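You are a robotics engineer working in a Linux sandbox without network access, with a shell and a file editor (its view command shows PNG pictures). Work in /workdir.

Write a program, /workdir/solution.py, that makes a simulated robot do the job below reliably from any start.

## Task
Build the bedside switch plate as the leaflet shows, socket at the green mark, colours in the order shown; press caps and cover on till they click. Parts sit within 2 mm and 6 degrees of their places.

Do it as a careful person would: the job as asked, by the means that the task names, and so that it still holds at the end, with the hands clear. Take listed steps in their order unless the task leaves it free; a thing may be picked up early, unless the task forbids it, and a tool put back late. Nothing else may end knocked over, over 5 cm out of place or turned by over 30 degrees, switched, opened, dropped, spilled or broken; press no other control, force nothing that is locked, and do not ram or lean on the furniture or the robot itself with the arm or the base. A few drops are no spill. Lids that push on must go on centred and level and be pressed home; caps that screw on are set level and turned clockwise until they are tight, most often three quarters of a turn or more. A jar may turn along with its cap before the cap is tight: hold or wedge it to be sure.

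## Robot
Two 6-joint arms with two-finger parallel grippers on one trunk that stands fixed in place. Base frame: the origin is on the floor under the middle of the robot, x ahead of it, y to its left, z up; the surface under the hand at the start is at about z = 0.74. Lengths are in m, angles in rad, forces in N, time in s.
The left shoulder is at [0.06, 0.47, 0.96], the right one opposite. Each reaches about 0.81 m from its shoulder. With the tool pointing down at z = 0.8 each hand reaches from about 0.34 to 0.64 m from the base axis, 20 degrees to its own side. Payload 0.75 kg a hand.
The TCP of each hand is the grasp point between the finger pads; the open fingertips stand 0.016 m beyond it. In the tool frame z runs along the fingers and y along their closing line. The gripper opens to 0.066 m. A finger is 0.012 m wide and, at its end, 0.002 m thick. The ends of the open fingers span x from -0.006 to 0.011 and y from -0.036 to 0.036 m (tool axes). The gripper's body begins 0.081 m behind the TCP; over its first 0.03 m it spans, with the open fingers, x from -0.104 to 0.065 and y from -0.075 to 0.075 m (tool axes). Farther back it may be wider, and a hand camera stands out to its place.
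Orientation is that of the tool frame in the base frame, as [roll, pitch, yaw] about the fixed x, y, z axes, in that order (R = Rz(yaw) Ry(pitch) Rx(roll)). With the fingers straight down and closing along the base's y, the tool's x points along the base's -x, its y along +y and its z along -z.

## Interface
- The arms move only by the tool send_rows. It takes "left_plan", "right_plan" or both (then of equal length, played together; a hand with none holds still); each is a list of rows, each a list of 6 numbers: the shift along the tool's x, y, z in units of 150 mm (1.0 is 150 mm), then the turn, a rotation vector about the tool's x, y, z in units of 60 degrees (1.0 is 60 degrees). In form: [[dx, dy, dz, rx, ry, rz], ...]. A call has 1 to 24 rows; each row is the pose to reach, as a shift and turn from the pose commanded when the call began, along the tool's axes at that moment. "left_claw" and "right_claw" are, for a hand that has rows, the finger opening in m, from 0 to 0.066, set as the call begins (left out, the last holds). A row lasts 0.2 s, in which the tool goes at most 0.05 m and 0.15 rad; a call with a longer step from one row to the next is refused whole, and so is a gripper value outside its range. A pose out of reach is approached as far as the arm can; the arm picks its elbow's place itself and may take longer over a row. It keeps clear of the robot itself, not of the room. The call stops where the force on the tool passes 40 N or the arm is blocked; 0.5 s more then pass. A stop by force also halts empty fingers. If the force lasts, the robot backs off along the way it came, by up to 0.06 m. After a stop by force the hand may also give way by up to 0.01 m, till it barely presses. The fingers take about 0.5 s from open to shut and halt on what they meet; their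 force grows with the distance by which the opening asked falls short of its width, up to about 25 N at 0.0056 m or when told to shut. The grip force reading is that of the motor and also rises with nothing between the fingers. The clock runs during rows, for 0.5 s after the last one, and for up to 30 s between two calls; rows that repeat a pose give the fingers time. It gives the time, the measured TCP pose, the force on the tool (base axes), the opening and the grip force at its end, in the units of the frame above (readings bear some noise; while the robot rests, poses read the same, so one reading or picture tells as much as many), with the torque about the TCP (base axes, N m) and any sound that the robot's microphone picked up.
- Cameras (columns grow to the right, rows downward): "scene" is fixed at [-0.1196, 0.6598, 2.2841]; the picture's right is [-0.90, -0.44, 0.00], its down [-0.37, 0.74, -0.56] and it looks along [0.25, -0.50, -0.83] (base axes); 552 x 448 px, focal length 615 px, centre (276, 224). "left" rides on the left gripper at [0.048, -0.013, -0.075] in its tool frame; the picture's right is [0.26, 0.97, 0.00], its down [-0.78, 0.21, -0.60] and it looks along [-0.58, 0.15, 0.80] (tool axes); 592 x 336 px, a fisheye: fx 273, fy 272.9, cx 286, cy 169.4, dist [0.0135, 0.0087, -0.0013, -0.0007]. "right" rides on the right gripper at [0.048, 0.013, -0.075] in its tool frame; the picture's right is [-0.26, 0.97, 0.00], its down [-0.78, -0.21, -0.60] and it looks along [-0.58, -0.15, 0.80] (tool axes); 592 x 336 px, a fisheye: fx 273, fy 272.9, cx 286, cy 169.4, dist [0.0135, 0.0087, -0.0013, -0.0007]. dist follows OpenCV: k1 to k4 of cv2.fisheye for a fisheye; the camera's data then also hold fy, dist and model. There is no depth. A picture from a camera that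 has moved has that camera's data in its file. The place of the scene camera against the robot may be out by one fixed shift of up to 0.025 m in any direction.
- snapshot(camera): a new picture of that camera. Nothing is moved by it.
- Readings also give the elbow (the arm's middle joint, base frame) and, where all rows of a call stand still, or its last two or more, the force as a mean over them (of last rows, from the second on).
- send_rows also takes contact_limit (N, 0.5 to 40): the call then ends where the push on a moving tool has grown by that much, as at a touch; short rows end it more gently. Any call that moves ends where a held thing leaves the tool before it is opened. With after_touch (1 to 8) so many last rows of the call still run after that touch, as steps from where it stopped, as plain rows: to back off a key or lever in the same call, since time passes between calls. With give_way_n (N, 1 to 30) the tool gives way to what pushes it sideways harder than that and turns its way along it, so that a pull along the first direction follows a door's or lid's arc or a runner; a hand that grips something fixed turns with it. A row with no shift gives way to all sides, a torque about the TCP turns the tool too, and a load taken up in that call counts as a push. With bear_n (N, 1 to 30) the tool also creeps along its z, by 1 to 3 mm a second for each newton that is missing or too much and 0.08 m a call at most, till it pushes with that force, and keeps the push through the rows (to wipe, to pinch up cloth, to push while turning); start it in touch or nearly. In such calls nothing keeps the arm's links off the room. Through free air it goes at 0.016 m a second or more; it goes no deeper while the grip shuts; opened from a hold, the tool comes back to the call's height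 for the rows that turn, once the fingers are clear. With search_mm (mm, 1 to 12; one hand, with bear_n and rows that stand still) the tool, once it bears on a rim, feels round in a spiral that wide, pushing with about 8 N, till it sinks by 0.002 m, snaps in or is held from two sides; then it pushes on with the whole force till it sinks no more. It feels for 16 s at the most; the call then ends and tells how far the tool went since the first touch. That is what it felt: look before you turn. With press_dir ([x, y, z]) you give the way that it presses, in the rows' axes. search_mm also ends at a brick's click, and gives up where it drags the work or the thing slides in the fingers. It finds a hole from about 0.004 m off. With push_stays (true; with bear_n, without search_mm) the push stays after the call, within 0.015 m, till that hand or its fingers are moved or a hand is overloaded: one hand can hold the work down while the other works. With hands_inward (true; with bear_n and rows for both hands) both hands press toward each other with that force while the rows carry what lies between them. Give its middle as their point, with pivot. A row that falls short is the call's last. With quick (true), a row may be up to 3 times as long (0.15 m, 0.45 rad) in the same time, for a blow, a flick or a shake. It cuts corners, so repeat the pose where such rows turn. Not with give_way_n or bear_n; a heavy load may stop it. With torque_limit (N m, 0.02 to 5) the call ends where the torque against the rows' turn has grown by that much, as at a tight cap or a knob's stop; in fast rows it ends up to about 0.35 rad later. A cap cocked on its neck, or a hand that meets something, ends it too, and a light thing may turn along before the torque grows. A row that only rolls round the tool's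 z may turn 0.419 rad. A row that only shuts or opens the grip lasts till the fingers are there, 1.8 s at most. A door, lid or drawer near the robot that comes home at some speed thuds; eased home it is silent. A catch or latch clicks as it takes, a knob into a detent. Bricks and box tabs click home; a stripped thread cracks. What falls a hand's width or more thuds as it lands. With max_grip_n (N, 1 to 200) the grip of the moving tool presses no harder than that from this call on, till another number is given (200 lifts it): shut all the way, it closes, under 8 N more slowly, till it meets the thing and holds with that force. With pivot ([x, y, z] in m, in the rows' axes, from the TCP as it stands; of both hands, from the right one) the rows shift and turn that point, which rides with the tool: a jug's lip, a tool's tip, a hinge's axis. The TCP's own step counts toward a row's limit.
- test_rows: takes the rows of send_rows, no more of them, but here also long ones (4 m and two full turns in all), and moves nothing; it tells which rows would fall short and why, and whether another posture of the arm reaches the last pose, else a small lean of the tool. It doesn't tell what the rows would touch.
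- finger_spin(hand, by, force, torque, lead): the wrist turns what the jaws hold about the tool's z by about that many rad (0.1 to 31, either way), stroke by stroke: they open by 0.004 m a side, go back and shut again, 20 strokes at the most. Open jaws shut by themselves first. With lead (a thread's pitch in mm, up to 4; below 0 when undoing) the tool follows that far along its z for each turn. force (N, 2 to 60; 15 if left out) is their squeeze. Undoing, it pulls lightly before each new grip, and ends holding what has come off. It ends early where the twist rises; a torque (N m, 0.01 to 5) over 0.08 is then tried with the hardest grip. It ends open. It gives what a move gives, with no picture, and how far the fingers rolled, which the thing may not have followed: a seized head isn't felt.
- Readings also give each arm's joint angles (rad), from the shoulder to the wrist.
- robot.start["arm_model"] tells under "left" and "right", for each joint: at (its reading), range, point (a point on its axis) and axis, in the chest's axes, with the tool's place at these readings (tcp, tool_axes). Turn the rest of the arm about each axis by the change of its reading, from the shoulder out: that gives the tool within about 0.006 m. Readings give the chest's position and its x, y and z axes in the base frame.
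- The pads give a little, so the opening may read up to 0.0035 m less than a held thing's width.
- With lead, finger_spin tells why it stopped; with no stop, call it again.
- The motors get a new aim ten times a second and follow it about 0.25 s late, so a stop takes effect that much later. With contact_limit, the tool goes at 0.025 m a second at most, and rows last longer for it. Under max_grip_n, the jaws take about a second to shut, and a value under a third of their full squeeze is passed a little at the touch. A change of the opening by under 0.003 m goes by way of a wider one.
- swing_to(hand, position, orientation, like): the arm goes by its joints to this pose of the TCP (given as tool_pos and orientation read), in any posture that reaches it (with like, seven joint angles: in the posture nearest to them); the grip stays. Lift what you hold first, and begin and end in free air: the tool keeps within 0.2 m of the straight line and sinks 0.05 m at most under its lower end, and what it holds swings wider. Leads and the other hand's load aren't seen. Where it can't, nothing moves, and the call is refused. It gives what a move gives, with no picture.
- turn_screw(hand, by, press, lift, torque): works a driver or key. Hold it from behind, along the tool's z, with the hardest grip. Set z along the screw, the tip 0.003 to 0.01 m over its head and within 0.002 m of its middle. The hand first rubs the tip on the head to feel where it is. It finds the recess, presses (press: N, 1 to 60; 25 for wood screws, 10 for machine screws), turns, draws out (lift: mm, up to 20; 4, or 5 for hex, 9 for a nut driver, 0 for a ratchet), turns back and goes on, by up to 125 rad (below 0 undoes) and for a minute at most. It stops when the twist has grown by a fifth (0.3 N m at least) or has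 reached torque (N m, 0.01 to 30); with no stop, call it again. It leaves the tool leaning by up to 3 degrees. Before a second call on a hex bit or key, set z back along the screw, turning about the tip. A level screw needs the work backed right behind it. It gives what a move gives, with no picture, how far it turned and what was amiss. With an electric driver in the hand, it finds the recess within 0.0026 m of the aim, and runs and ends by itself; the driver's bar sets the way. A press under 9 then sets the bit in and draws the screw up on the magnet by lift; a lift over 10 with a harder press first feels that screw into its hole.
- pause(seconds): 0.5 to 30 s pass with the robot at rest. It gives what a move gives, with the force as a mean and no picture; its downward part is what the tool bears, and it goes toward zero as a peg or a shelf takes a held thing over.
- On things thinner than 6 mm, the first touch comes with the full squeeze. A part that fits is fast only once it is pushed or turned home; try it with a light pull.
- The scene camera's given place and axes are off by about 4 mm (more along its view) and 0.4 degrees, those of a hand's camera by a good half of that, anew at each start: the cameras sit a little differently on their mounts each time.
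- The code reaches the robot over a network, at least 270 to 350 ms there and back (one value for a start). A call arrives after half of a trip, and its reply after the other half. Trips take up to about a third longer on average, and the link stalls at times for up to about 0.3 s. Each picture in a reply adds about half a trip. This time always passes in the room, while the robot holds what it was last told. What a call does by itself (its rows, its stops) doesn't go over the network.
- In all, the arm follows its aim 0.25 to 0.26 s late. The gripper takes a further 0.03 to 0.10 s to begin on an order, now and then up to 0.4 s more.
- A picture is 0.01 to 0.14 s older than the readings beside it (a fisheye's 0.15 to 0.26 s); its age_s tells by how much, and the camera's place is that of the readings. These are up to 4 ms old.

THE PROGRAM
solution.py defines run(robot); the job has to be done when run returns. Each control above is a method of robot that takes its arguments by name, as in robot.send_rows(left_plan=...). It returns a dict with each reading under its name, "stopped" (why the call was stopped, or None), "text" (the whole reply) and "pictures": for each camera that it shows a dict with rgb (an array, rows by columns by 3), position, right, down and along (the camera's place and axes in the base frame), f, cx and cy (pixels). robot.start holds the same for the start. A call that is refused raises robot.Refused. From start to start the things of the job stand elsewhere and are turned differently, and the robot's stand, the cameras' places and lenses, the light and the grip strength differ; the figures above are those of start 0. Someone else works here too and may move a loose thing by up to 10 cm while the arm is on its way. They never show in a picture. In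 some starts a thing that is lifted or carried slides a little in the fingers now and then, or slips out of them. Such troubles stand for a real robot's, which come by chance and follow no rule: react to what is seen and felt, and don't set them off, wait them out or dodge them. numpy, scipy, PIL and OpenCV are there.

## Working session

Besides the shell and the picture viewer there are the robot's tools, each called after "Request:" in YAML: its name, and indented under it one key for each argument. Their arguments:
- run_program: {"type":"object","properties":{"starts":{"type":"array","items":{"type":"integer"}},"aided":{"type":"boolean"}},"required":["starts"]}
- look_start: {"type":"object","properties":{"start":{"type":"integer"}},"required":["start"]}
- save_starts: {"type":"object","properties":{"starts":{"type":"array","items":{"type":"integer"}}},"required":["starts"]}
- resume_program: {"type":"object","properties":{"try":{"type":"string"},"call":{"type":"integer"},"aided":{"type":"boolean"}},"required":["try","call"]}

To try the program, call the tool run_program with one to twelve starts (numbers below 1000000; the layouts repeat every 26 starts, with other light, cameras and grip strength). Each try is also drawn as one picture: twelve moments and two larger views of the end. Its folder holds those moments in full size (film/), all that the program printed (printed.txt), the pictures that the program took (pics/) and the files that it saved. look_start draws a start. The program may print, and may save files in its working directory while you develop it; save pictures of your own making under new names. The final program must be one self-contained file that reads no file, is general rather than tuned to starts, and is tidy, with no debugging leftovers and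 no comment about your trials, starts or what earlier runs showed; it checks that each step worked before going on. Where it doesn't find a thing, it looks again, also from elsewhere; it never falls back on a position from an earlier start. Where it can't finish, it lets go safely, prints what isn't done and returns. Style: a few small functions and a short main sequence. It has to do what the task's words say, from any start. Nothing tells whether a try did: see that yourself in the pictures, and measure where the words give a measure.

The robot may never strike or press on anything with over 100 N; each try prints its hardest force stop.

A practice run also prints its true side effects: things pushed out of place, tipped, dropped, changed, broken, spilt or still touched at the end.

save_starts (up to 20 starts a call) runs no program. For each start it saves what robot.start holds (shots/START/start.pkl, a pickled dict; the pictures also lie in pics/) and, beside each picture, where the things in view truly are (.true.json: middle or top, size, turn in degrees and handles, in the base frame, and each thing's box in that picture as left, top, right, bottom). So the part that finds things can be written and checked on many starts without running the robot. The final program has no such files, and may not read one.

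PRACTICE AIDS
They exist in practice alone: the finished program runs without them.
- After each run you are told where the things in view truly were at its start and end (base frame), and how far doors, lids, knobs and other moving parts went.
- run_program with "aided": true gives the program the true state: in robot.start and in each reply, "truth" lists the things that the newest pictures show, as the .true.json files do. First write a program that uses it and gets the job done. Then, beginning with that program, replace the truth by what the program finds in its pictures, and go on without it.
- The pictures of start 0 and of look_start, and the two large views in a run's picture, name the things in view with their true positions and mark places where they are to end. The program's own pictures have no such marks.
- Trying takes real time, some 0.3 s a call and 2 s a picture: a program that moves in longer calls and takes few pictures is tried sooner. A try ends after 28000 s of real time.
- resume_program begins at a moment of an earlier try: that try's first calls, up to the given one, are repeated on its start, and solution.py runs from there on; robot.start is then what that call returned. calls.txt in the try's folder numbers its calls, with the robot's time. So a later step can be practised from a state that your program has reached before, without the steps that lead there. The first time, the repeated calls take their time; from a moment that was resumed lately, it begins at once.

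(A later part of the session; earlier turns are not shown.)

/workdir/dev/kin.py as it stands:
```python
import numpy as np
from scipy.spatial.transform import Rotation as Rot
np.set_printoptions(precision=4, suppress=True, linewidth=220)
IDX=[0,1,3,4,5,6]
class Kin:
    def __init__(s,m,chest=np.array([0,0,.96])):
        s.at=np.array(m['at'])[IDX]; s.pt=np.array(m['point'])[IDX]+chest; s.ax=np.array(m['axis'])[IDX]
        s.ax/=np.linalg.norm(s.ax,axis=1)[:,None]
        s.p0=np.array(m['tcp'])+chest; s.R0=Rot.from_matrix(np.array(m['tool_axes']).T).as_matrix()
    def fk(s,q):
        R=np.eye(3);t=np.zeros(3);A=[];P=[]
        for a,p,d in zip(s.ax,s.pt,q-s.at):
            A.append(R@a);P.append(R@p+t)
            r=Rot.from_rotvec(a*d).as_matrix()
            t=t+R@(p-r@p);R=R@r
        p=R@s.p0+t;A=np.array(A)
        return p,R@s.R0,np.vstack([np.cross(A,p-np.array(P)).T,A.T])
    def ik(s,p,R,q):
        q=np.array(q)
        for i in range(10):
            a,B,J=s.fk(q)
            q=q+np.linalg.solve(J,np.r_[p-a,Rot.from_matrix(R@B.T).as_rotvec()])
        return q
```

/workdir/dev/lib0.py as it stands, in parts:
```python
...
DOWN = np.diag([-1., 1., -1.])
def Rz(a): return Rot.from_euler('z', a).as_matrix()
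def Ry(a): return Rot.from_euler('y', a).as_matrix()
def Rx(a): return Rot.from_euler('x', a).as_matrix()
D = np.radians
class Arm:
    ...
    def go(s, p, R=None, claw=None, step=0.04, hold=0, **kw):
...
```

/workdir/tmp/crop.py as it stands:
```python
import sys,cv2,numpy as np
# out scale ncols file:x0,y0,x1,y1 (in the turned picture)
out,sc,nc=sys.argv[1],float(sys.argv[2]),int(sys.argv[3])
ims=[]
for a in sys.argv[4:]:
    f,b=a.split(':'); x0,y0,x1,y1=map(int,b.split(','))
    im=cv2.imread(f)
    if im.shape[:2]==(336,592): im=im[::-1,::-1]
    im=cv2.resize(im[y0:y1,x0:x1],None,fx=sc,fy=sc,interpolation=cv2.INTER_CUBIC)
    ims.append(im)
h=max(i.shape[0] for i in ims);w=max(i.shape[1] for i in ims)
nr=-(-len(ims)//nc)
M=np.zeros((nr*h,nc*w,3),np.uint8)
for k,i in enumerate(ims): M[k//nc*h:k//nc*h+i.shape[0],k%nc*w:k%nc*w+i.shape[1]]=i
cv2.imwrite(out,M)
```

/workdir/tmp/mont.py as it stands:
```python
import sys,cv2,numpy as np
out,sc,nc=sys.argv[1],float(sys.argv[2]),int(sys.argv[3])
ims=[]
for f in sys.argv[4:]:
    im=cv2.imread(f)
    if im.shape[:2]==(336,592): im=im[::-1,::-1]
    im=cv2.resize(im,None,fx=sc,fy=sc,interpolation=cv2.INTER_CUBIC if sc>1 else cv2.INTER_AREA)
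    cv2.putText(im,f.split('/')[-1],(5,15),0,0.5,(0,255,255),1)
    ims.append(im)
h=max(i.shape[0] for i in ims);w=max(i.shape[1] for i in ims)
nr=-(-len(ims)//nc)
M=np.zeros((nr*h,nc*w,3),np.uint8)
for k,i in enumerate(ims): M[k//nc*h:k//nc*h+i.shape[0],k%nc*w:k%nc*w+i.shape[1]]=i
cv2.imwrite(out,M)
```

View /workdir/tmp/a.png

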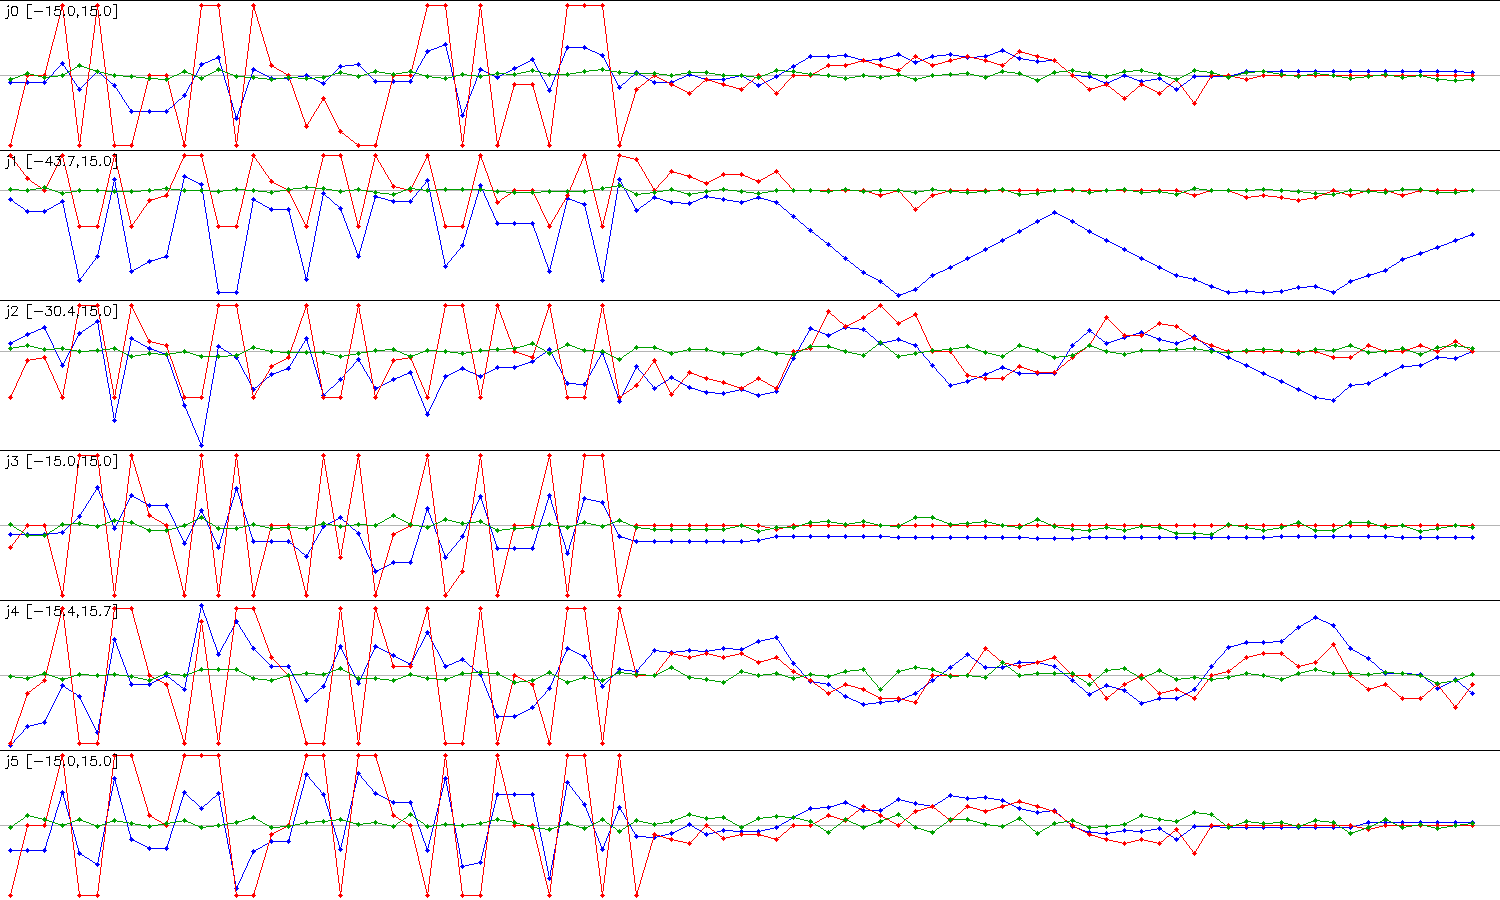

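```bash
cd /workdir
sed -i 's/^        print(s.side, .go.*$/        if r["stopped"]: print(r["stopped"])/' dev/lib0.py
cat > dev/e3.py <<'E'
def run(robot):
    L, R = Arm(robot, 'left'), Arm(robot, 'right')
    for A in (L, R):
        A.cR = DOWN.copy(); A.cp = A.cp + [0, 0, 0.005]
    log = []
    def view(A, p, yaw, pitch=0, roll=0):
        r = A.go(p, Rz(D(yaw)) @ Ry(D(pitch)) @ Rx(D(roll)) @ DOWN, hold=3)
        s = robot.snapshot(camera=A.side)
        log.append((A.side, A.cp.copy(), A.cR.copy(), r, s['pictures'][A.side], s.get('truth')))
    view(L, [0.34, -0.01, 0.87], 0)
    view(L, [0.32, -0.03, 0.85], -45)
    view(L, [0.32, -0.03, 0.82], -90)
    view(L, [0.32, 0.08, 0.86], -90)
    view(L, [0.40, 0.15, 0.88], -90, -10)
    view(L, [0.42, 0.0, 0.86], -90, 0, 20)
    view(L, [0.28, 0.0, 0.82], 0, -15)
    view(L, [0.32, -0.04, 0.85], 70)
    L.go([0.3, 0.25, 0.98], DOWN)
    view(R, [0.42, -0.18, 0.98], 0, 10)
    view(R, [0.34, -0.06, 0.87], 0)
    view(R, [0.33, -0.05, 0.80], 0)
    view(R, [0.33, -0.06, 0.82], 90)
    view(R, [0.48, -0.25, 0.82], 90)
    view(R, [0.48, -0.19, 0.82], 90)
    view(R, [0.48, -0.12, 0.82], 90)
    view(R, [0.48, -0.19, 0.88], 90)
    view(R, [0.48, -0.19, 0.85], 45)
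    view(R, [0.47, -0.19, 0.82], 0)
    view(R, [0.47, -0.19, 0.88], 0)
    view(R, [0.48, -0.19, 0.85], -45)
    view(R, [0.48, -0.12, 0.82], -90)
    view(R, [0.48, -0.19, 0.82], -90)
    view(R, [0.48, -0.25, 0.82], -90)
    view(R, [0.33, -0.33, 0.84], -90)
    view(R, [0.33, -0.33, 0.82], 0)
    view(R, [0.40, -0.2, 0.80], 0, -20)
    view(R, [0.35, -0.42, 0.86], 70)
    view(R, [0.5, -0.45, 0.86], 90)
    pickle.dump(log, open('views.pkl', 'wb'))
E
cat dev/lib0.py dev/e3.py > solution.py
```

```text
(no output)
```

Request:
run_program:
  starts: [0,26,52]
  aided: true

```text
start 0: the program ran to its end; ended at 84 s after 57 calls; force stops 1, the hardest at 40 N; side effects: none; picture: runs/005_start0/film.png
truly, at the start (base frame, m): grid frame middle [0.321, -0.034, 0.754], turned -89.0 degrees; wide socket module middle [0.576, -0.003, 0.757], turned -110.0 degrees; pilot lamp module middle [0.507, -0.001, 0.757], turned -91.0 degrees; switch module middle [0.486, 0.063, 0.757], turned -85.0 degrees; switch module middle [0.423, 0.041, 0.757], turned -85.0 degrees; switch module middle [0.435, 0.176, 0.757], turned -83.0 degrees; switch module middle [0.366, 0.131, 0.757], turned -49.0 degrees; switch module middle [0.511, 0.136, 0.757], turned -89.0 degrees; socket face middle [0.488, -0.482, 0.746], turned -101.0 degrees; orange lens middle [0.42, -0.453, 0.746], turned -91.0 degrees; red rocker middle [0.407, -0.535, 0.746], turned -84.0 degrees; black rocker middle [0.488, -0.427, 0.746], turned -97.0 degrees; white rocker middle [0.263, -0.499, 0.746], turned -116.0 degrees; blue rocker middle [0.536, -0.553, 0.746], turned -100.0 degrees; black rocker middle [0.428, -0.372, 0.746], turned -124.0 degrees; cover plate middle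 [0.324, -0.332, 0.757], turned -92.0 degrees
truly, at the end (base frame, m): grid frame middle [0.321, -0.034, 0.754], turned -89.0 degrees; wide socket module middle [0.576, -0.003, 0.757], turned -110.0 degrees; pilot lamp module middle [0.507, -0.001, 0.757], turned -91.0 degrees; switch module middle [0.486, 0.063, 0.757], turned -85.0 degrees; switch module middle [0.423, 0.041, 0.757], turned -85.0 degrees; switch module middle [0.435, 0.176, 0.757], turned -83.0 degrees; switch module middle [0.366, 0.131, 0.757], turned -49.0 degrees; switch module middle [0.511, 0.136, 0.757], turned -89.0 degrees; socket face middle [0.488, -0.482, 0.746], turned -101.0 degrees; orange lens middle [0.42, -0.453, 0.746], turned -91.0 degrees; red rocker middle [0.407, -0.535, 0.746], turned -84.0 degrees; black rocker middle [0.488, -0.427, 0.746], turned -97.0 degrees; white rocker middle [0.263, -0.499, 0.746], turned -116.0 degrees; blue rocker middle [0.536, -0.553, 0.746], turned -100.0 degrees; black rocker middle [0.428, -0.372, 0.746], turned -124.0 degrees; cover plate middle [0.324, -0.332, 0.757], turned -92.0 degrees
stopped in row 9 (right hand): the force on the tool passed its limit at 40 N (the readings are from after the stop); the commanded pose is now the measured one

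start 26: the program ran to its end; ended at 88 s after 57 calls; force stops 1, the hardest at 40 N; side effects: none; picture: runs/005_start26/film.png
truly, at the start (base frame, m): grid frame middle [0.321, -0.034, 0.754], turned -89.0 degrees; wide socket module middle [0.576, -0.003, 0.757], turned -110.0 degrees; pilot lamp module middle [0.507, -0.001, 0.757], turned -91.0 degrees; switch module middle [0.486, 0.063, 0.757], turned -85.0 degrees; switch module middle [0.423, 0.041, 0.757], turned -85.0 degrees; switch module middle [0.435, 0.176, 0.757], turned -83.0 degrees; switch module middle [0.366, 0.131, 0.757], turned -49.0 degrees; switch module middle [0.511, 0.136, 0.757], turned -89.0 degrees; socket face middle [0.488, -0.482, 0.746], turned -101.0 degrees; orange lens middle [0.42, -0.453, 0.746], turned -91.0 degrees; red rocker middle [0.407, -0.535, 0.746], turned -84.0 degrees; black rocker middle [0.488, -0.427, 0.746], turned -97.0 degrees; white rocker middle [0.263, -0.499, 0.746], turned -116.0 degrees; blue rocker middle [0.536, -0.553, 0.746], turned -100.0 degrees; black rocker middle [0.428, -0.372, 0.746], turned -124.0 degrees; cover plate middle [0.324, -0.332, 0.757], turned -92.0 degrees
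truly, at the end (base frame, m): grid frame middle [0.321, -0.034, 0.754], turned -89.0 degrees; wide socket module middle [0.576, -0.003, 0.757], turned -110.0 degrees; pilot lamp module middle [0.507, -0.001, 0.757], turned -91.0 degrees; switch module middle [0.486, 0.063, 0.757], turned -85.0 degrees; switch module middle [0.423, 0.041, 0.757], turned -85.0 degrees; switch module middle [0.435, 0.176, 0.757], turned -83.0 degrees; switch module middle [0.366, 0.131, 0.757], turned -49.0 degrees; switch module middle [0.511, 0.136, 0.757], turned -89.0 degrees; socket face middle [0.488, -0.482, 0.746], turned -101.0 degrees; orange lens middle [0.42, -0.453, 0.746], turned -91.0 degrees; red rocker middle [0.407, -0.535, 0.746], turned -84.0 degrees; black rocker middle [0.488, -0.427, 0.746], turned -97.0 degrees; white rocker middle [0.263, -0.499, 0.746], turned -116.0 degrees; black rocker middle [0.428, -0.372, 0.746], turned -124.0 degrees; cover plate middle [0.324, -0.332, 0.757], turned -92.0 degrees; blue dispenser pump head middle [0.405, 0.32, 0.896], slid to -0.0 (shut 0.0, open 0.011)
truly, parts that move: blue dispenser pump head slides from 0 (shut) to 11 (open) mm: -0 at the start, -0 to -0 on the way, -0 at the end
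stopped in row 9 (right hand): the force on the tool passed its limit at 40 N (the readings are from after the stop); the commanded pose is now the measured one

start 52: the program ran to its end; ended at 89 s after 57 calls; force stops 1, the hardest at 40 N; side effects: none; picture: runs/005_start52/film.png
truly, at the start (base frame, m): grid frame middle [0.321, -0.034, 0.754], turned -89.0 degrees; wide socket module middle [0.576, -0.003, 0.757], turned -110.0 degrees; pilot lamp module middle [0.507, -0.001, 0.757], turned -91.0 degrees; switch module middle [0.486, 0.063, 0.757], turned -85.0 degrees; switch module middle [0.423, 0.041, 0.757], turned -85.0 degrees; switch module middle [0.435, 0.176, 0.757], turned -83.0 degrees; switch module middle [0.366, 0.131, 0.757], turned -49.0 degrees; switch module middle [0.511, 0.136, 0.757], turned -89.0 degrees; socket face middle [0.488, -0.482, 0.746], turned -101.0 degrees; orange lens middle [0.42, -0.453, 0.746], turned -91.0 degrees; red rocker middle [0.407, -0.535, 0.746], turned -84.0 degrees; black rocker middle [0.488, -0.427, 0.746], turned -97.0 degrees; white rocker middle [0.263, -0.499, 0.746], turned -116.0 degrees; blue rocker middle [0.536, -0.553, 0.746], turned -100.0 degrees; black rocker middle [0.428, -0.372, 0.746], turned -124.0 degrees; cover plate middle [0.324, -0.332, 0.757], turned -92.0 degrees
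truly, at the end (base frame, m): grid frame middle [0.321, -0.034, 0.754], turned -89.0 degrees; wide socket module middle [0.576, -0.003, 0.757], turned -110.0 degrees; pilot lamp module middle [0.507, -0.001, 0.757], turned -91.0 degrees; switch module middle [0.486, 0.063, 0.757], turned -85.0 degrees; switch module middle [0.423, 0.041, 0.757], turned -85.0 degrees; switch module middle [0.435, 0.176, 0.757], turned -83.0 degrees; switch module middle [0.366, 0.131, 0.757], turned -49.0 degrees; switch module middle [0.511, 0.136, 0.757], turned -89.0 degrees; socket face middle [0.488, -0.482, 0.746], turned -101.0 degrees; orange lens middle [0.42, -0.453, 0.746], turned -91.0 degrees; red rocker middle [0.407, -0.535, 0.746], turned -84.0 degrees; black rocker middle [0.488, -0.427, 0.746], turned -97.0 degrees; white rocker middle [0.263, -0.499, 0.746], turned -116.0 degrees; black rocker middle [0.428, -0.372, 0.746], turned -124.0 degrees; cover plate middle [0.324, -0.332, 0.757], turned -92.0 degrees; blue dispenser pump head middle [0.405, 0.32, 0.896], slid to -0.0 (shut 0.0, open 0.011)
truly, parts that move: blue dispenser pump head slides from 0 (shut) to 11 (open) mm: -0 at the start, -0 to -0 on the way, -0 at the end
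stopped in row 9 (right hand): the force on the tool passed its limit at 40 N (the readings are from after the stop); the commanded pose is now the measured one
```

```bash
cd /workdir; ls runs; python3 tmp/mont.py tmp/a.png 0.6 5 $(ls runs/005_start0/pics/*.png | grep -v 000_)
```

```text
002_start1
003_start0
004_start0
004_start1
005_start0
005_start26
005_start52
```

View /workdir/tmp/a.png

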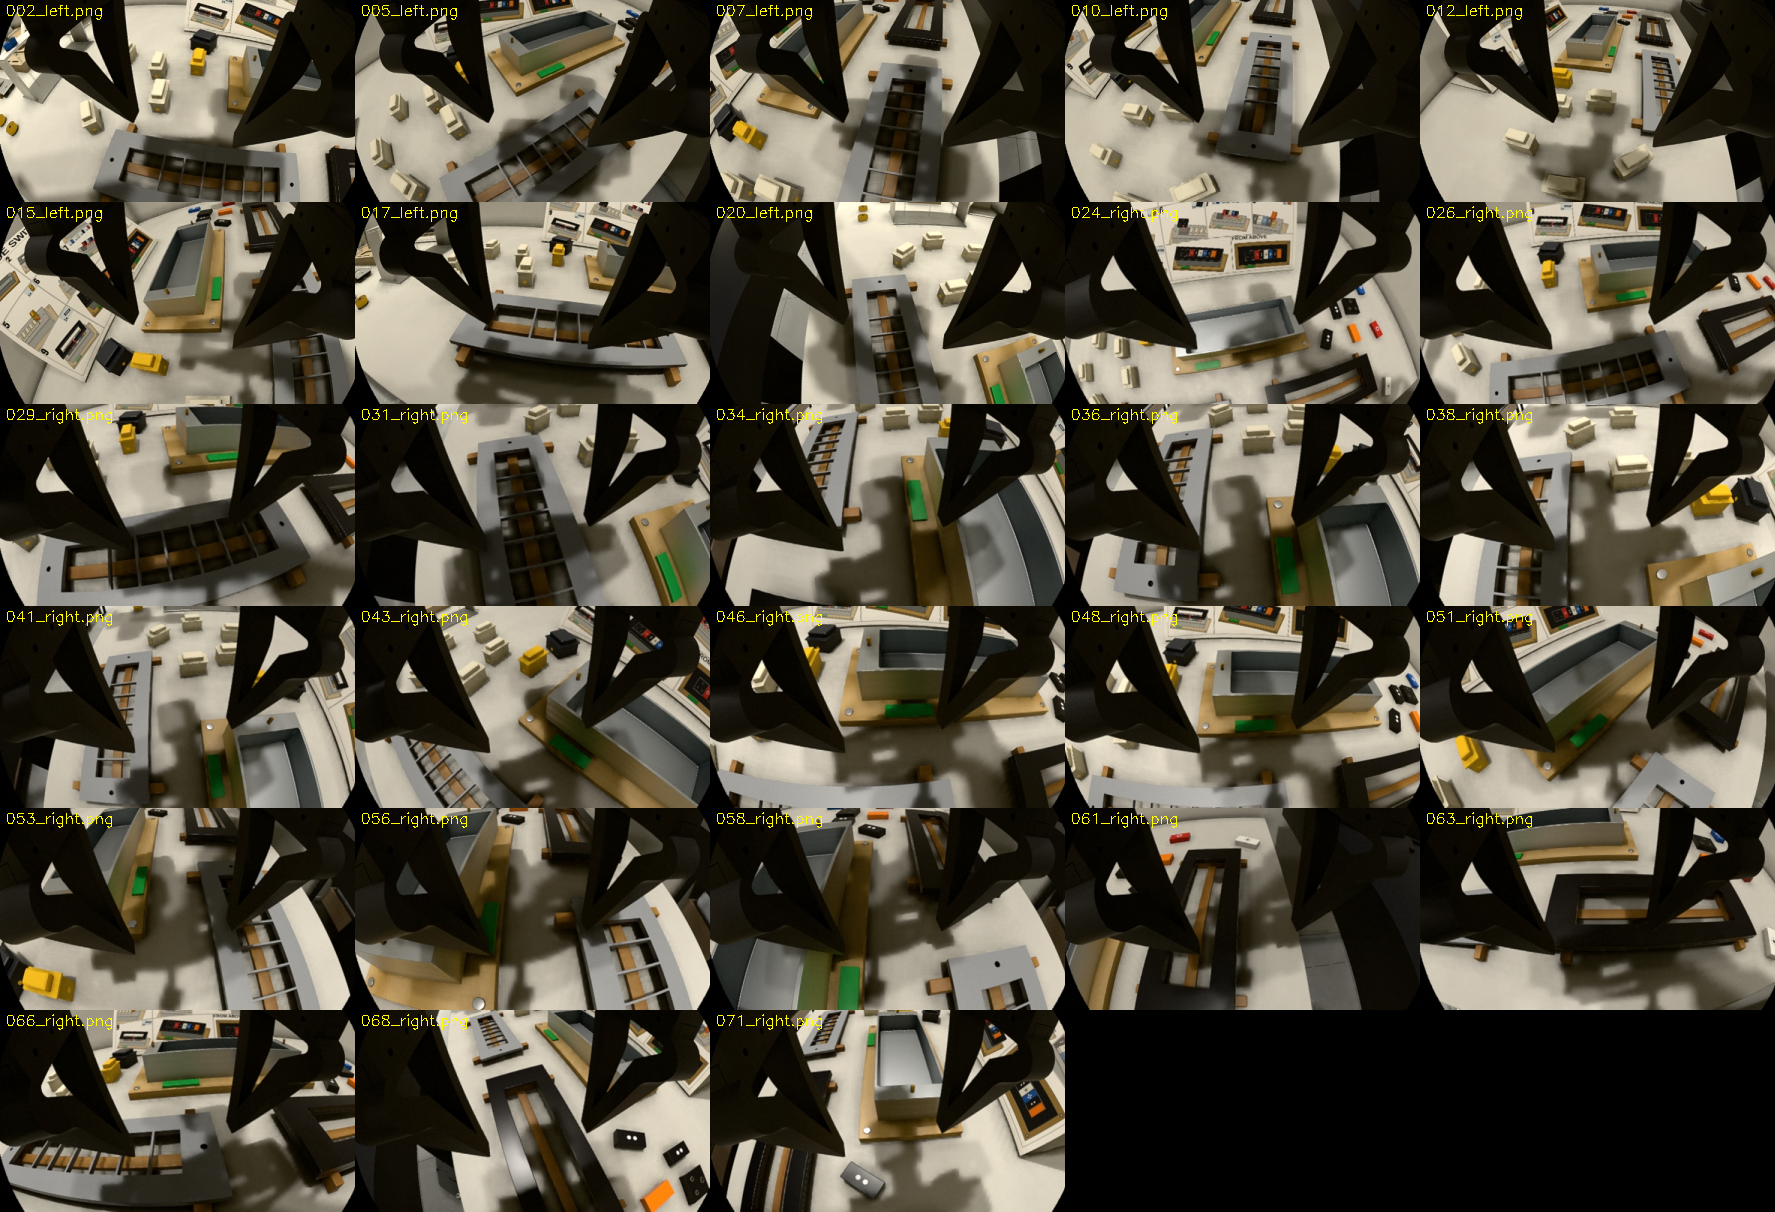

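```bash
cd /workdir; cat > dev/vis0.py <<'E'
import numpy as np, cv2, pickle
from scipy.spatial.transform import Rotation as Rot
from scipy.optimize import least_squares
np.set_printoptions(precision=2, suppress=True, linewidth=220)
D=np.radians
def pose(p=(0,0,0),R=np.eye(3)):
    T=np.eye(4);T[:3,:3]=R;T[:3,3]=p;return T
def rot(v): return Rot.from_rotvec(v).as_matrix()
def twist(x): return pose(x[:3],rot(x[3:]))
def untwist(T): return np.r_[T[:3,3],Rot.from_matrix(T[:3,:3]).as_rotvec()]
inv=np.linalg.inv
def app(T,P): return P@T[:3,:3].T+T[:3,3]
U=np.r_[[1e3]*3,[57.3]*3]
class View:
    def __init__(s,pic):
        s.pic=pic;s.rgb=pic['rgb']
        s.T=pose(pic['position'],Rot.from_matrix(np.array([pic['right'],pic['down'],pic['along']]).T).as_matrix())
        s.log=np.log(cv2.GaussianBlur(s.rgb.astype(np.float32),(0,0),0.7)+20)
        s.free=np.ones(s.rgb.shape[:2],bool)
    def proj(s,P):
        p=s.pic;r=np.hypot(P[...,0],P[...,1])+1e-12;t=np.arctan2(r,P[...,2]);k=p['dist'];t2=t*t
        d=t*(1+t2*(k[0]+t2*(k[1]+t2*(k[2]+t2*k[3]))))/r
        return np.stack([p['cx']+p['f']*d*P[...,0],p['cy']+p['fy']*d*P[...,1]],-1)
    def ray(s,uv):
        p=s.pic;m=(np.array(uv,float)-[p['cx'],p['cy']])/[p['f'],p['fy']];d=np.linalg.norm(m,axis=-1,keepdims=True);t=d.copy();k=p['dist']
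        for i in range(6): t2=t*t;t=d/(1+t2*(k[0]+t2*(k[1]+t2*(k[2]+t2*k[3]))))
        return np.concatenate([m/d*np.sin(t),np.cos(t)],-1)
    def at(s,img,uv):
        uv=uv.astype(np.float32);return cv2.remap(img,uv[...,0],uv[...,1],cv2.INTER_CUBIC,borderMode=cv2.BORDER_REPLICATE)
def rect(x0,x1,y0,y1,z):
    c=np.array([[x0,y0,z],[x1,y0,z],[x1,y1,z],[x0,y1,z]])*1e-3
    return [(c[i],c[(i+1)%4]) for i in range(4)]
def posts(x0,x1,y0,y1,z0,z1):
    return [(np.array([x,y,z0])*1e-3,np.array([x,y,z1])*1e-3) for x in (x0,x1) for y in (y0,y1)]
def ring(x,y,z,r,n=10):
    a=np.arange(n+1)*2*np.pi/n;r=r/np.cos(np.pi/n);c=np.c_[x+r*np.cos(a),y+r*np.sin(a),z+0*a]*1e-3
    return [(c[i],c[i+1]) for i in range(n)]
def sample(segs,step=0.003,counts=None):
    P=[];Tn=[];I=[];C=[]
    for i,(a,b) in enumerate(segs):
        L=np.linalg.norm(b-a);n=max(1,int(L/step)) if counts is None else counts[i]
        P.append(a+(b-a)*((np.arange(n)+.5)/n)[:,None]);Tn+=[(b-a)/L]*n;I+=[i]*n;C.append(n)
    return np.vstack(P),np.array(Tn),np.array(I),C
def hidden(P,eye,boxes):
    h=np.zeros(len(P),bool);d=eye-P
    for b in boxes:
        b=np.array(b).reshape(3,2)*1e-3
        t0=(b[:,0]+1e-4-P)/d;t1=(b[:,1]-1e-4-P)/d
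        h|=np.maximum(np.minimum(t0,t1).max(1),0)<np.maximum(t0,t1).min(1)
    return h
def match(v,T,P,Tn,reach,boxes=()):
    uv=v.proj(app(T,P));d=v.proj(app(T,P+1e-4*Tn))-uv;n=np.c_[-d[:,1],d[:,0]];n/=np.linalg.norm(n,axis=1)[:,None]
    H,W=v.free.shape
    ok=(uv[:,0]>3)&(uv[:,0]<W-4)&(uv[:,1]>3)&(uv[:,1]<H-4)&~hidden(P,inv(T)[:3,3],boxes)
    ok[ok]=v.free[uv[ok,1].astype(int),uv[ok,0].astype(int)]
    s=np.arange(-reach-1,reach+1.01,.5)
    pr=v.at(v.log,uv[:,None]+s[None,:,None]*n[:,None])
    g=np.linalg.norm(pr[:,2:]-pr[:,:-2],axis=2);s=s[1:-1]
    pk=np.zeros_like(g,bool);pk[:,1:-1]=(g[:,1:-1]>=g[:,2:])&(g[:,1:-1]>g[:,:-2])
    sc=pk*g/(g+0.1)*np.exp(-(s/reach)**2*1.5)
    k=sc.argmax(1).clip(1,len(s)-2);i=np.arange(len(P))
    a,b,c=g[i,k-1],g[i,k],g[i,k+1]
    off=s[k]+.25*np.clip((a-c)/(a-2*b+c-1e-9),-1,1)
    w=ok*(sc[i,k]>0)*b**2/(b**2+0.06**2)
    return uv+off[:,None]*n,n,w,ok
def fit(v,T,segs,boxes=(),reaches=(20,14,10,7,5,3,2,2),step=0.003):
    P,Tn,I,_=sample(segs,step)
    for r in reaches:
        m,n,w,ok=match(v,T,P,Tn,r,boxes)
        for it in range(3):
            e=lambda x:((v.proj(app(T@twist(x),P))-m)*n).sum(1)
            e0=e(np.zeros(6));J=np.array([(e(x*1e-5)-e0)/1e-5 for x in np.eye(6)]).T
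            W=w/(1+(e0/(r/3))**2)**2
            T=T@twist(-np.linalg.solve(J.T@(J*W[:,None])+np.diag([1e4]*3+[1e2]*3),J.T@(W*e0)))
    return T,(w*(abs(e0)<.8)).sum()/max(ok.sum(),1),ok.sum()
def draw(v,items,sc=2,crop=None):
    im=cv2.resize(v.rgb[:,:,::-1],None,fx=sc,fy=sc,interpolation=cv2.INTER_CUBIC)
    im=((im/255.)**0.7*255).astype(np.uint8)
    for T,segs,boxes in items:
        P,_,_,_=sample(segs,0.002);P=P[~hidden(P,inv(T)[:3,3],boxes)]
        for u in (v.proj(app(T,P))+.5)*sc-.5:
            if abs(u).max()<1e4: cv2.circle(im,(int(round(u[0])),int(round(u[1]))),1,(0,0,255),-1)
    im=im[::-1,::-1]
    if crop: im=im[int(crop[1]*sc):int(crop[3]*sc),int(crop[0]*sc):int(crop[2]*sc)]
    return im.copy()
def montage(ims,nc,fn='/workdir/tmp/a.png'):
    h=max(i.shape[0] for i in ims);w=max(i.shape[1] for i in ims);nr=-(-len(ims)//nc)
    M=np.zeros((nr*h,nc*w,3),np.uint8)
    for k,i in enumerate(ims): M[k//nc*h:k//nc*h+i.shape[0],k%nc*w:k%nc*w+i.shape[1]]=i
    cv2.imwrite(fn,M)
def ortho(v,T,xr,yr,z,ppm=5):
    x=np.arange(xr[0],xr[1],1/ppm);y=np.arange(yr[1],yr[0],-1/ppm)
    X,Y=np.meshgrid(x,y)
    im=v.at(v.rgb,v.proj(app(T,np.stack([X,Y,z+0*X],-1)*1e-3)))[:,:,::-1]
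    im=((im/255.)**0.7*255).astype(np.uint8)
    for a in range(-200,200,10):
        if xr[0]<a<xr[1]: u=int((a-xr[0])*ppm);cv2.line(im,(u,0),(u,8),(0,255,255));cv2.putText(im,str(a),(u-10,20),0,.35,(0,255,255))
        if yr[0]<a<yr[1]: u=int((yr[1]-a)*ppm);cv2.line(im,(0,u),(8,u),(0,255,255));cv2.putText(im,str(a),(10,u+4),0,.35,(0,255,255))
    return im
E
cat > tmp/g1.py <<'E'
import sys;sys.path.insert(0,'dev')
from vis0 import *
log=pickle.load(open('runs/005_start0/views.pkl','rb'))
F=pose([.321,-.034,.757],rot([0,0,D(-89)]))
segs=rect(-115,115,-40,40,0)+rect(-90,90,-20,20,0)+ring(-104,0,0,2.5)+ring(104,0,0,2.5)
ims=[]
for i in (0,9):
    v=View(log[i][4]);T0=inv(v.T)@F
    T,q,n=fit(v,T0,segs);print(q,n,untwist(inv(T0)@T)*U)
    ims.append(ortho(v,T,(-125,125),(-50,50),0,6))
montage(ims,1)
E
python3 tmp/g1.py
```

```text
0.7324304019703585 272 [-3.28 -0.79 -0.03 -3.37  0.46  3.57]
0.7486586032953477 266 [ 4.24 -4.16  1.45 -3.31  0.55 -2.11]
```

View /workdir/tmp/a.png

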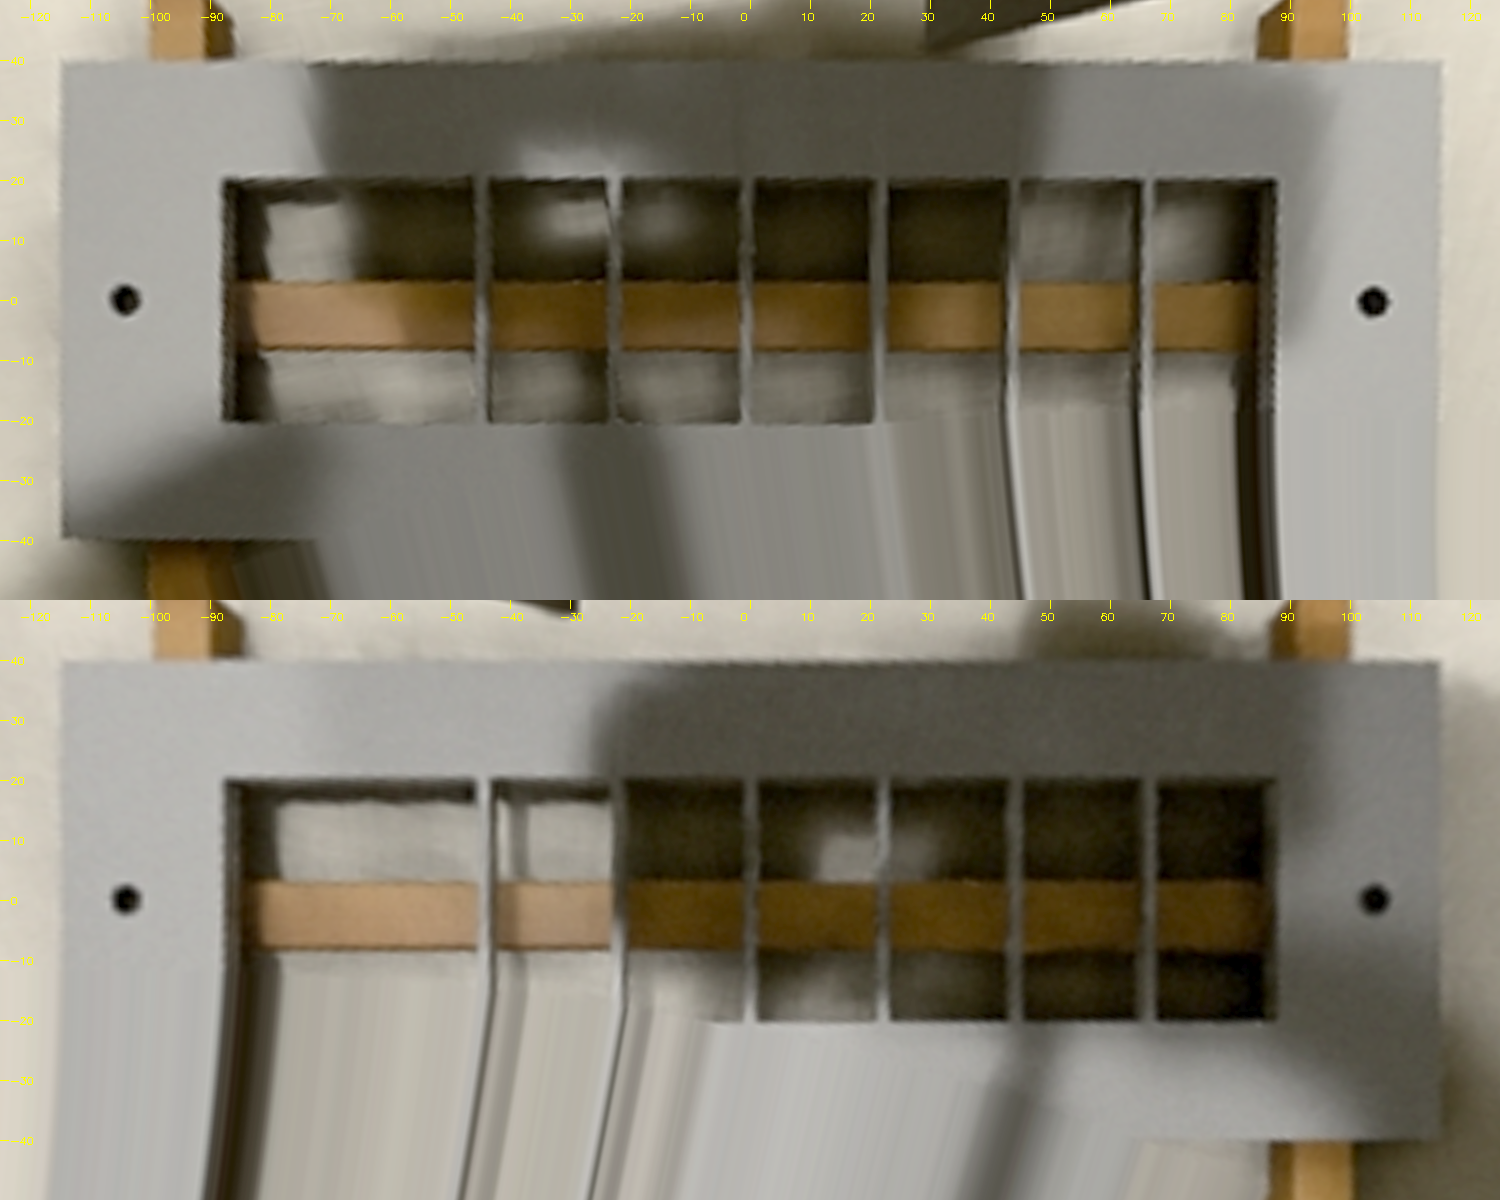

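```bash
cd /workdir; cat > tmp/g2.py <<'E'
import sys;sys.path.insert(0,'dev')
from vis0 import *
log=pickle.load(open('runs/005_start0/views.pkl','rb'))
F=pose([.321,-.034,.757],rot([0,0,D(-89)]))
segs=rect(-115,115,-40,40,0)+rect(-87.7,87.7,-20.3,20.3,0)+ring(-104,0,0,2.5)+ring(104,0,0,2.5)
ims=[]
B=pose([.47,-.19,.74],rot([0,0,D(-90)]))
for i in (1,5):
    v=View(log[i][4]);T0=inv(v.T)@F
    T,q,n=fit(v,T0,segs);print(q,n,untwist(inv(T0)@T)*U)
    for z in (10,50): ims.append(ortho(v,T@inv(F)@B,(-160,160),(-80,80),z,2.7))
montage(ims,2)
E
python3 tmp/g2.py; P=runs/005_start0/pics; python3 tmp/crop.py tmp/b.png 5 2 $P/038_right.png:300,60,440,170 $P/038_right.png:450,110,590,220 $P/038_right.png:450,226,590,336 $P/053_right.png:10,226,150,336
```

```text
0.7010359813942727 287 [-4.33 -2.35 -0.79 -3.12  0.3   3.32]
0.3370495554817168 241 [-27.75   1.72   8.59   3.69  -7.49   5.3 ]
```

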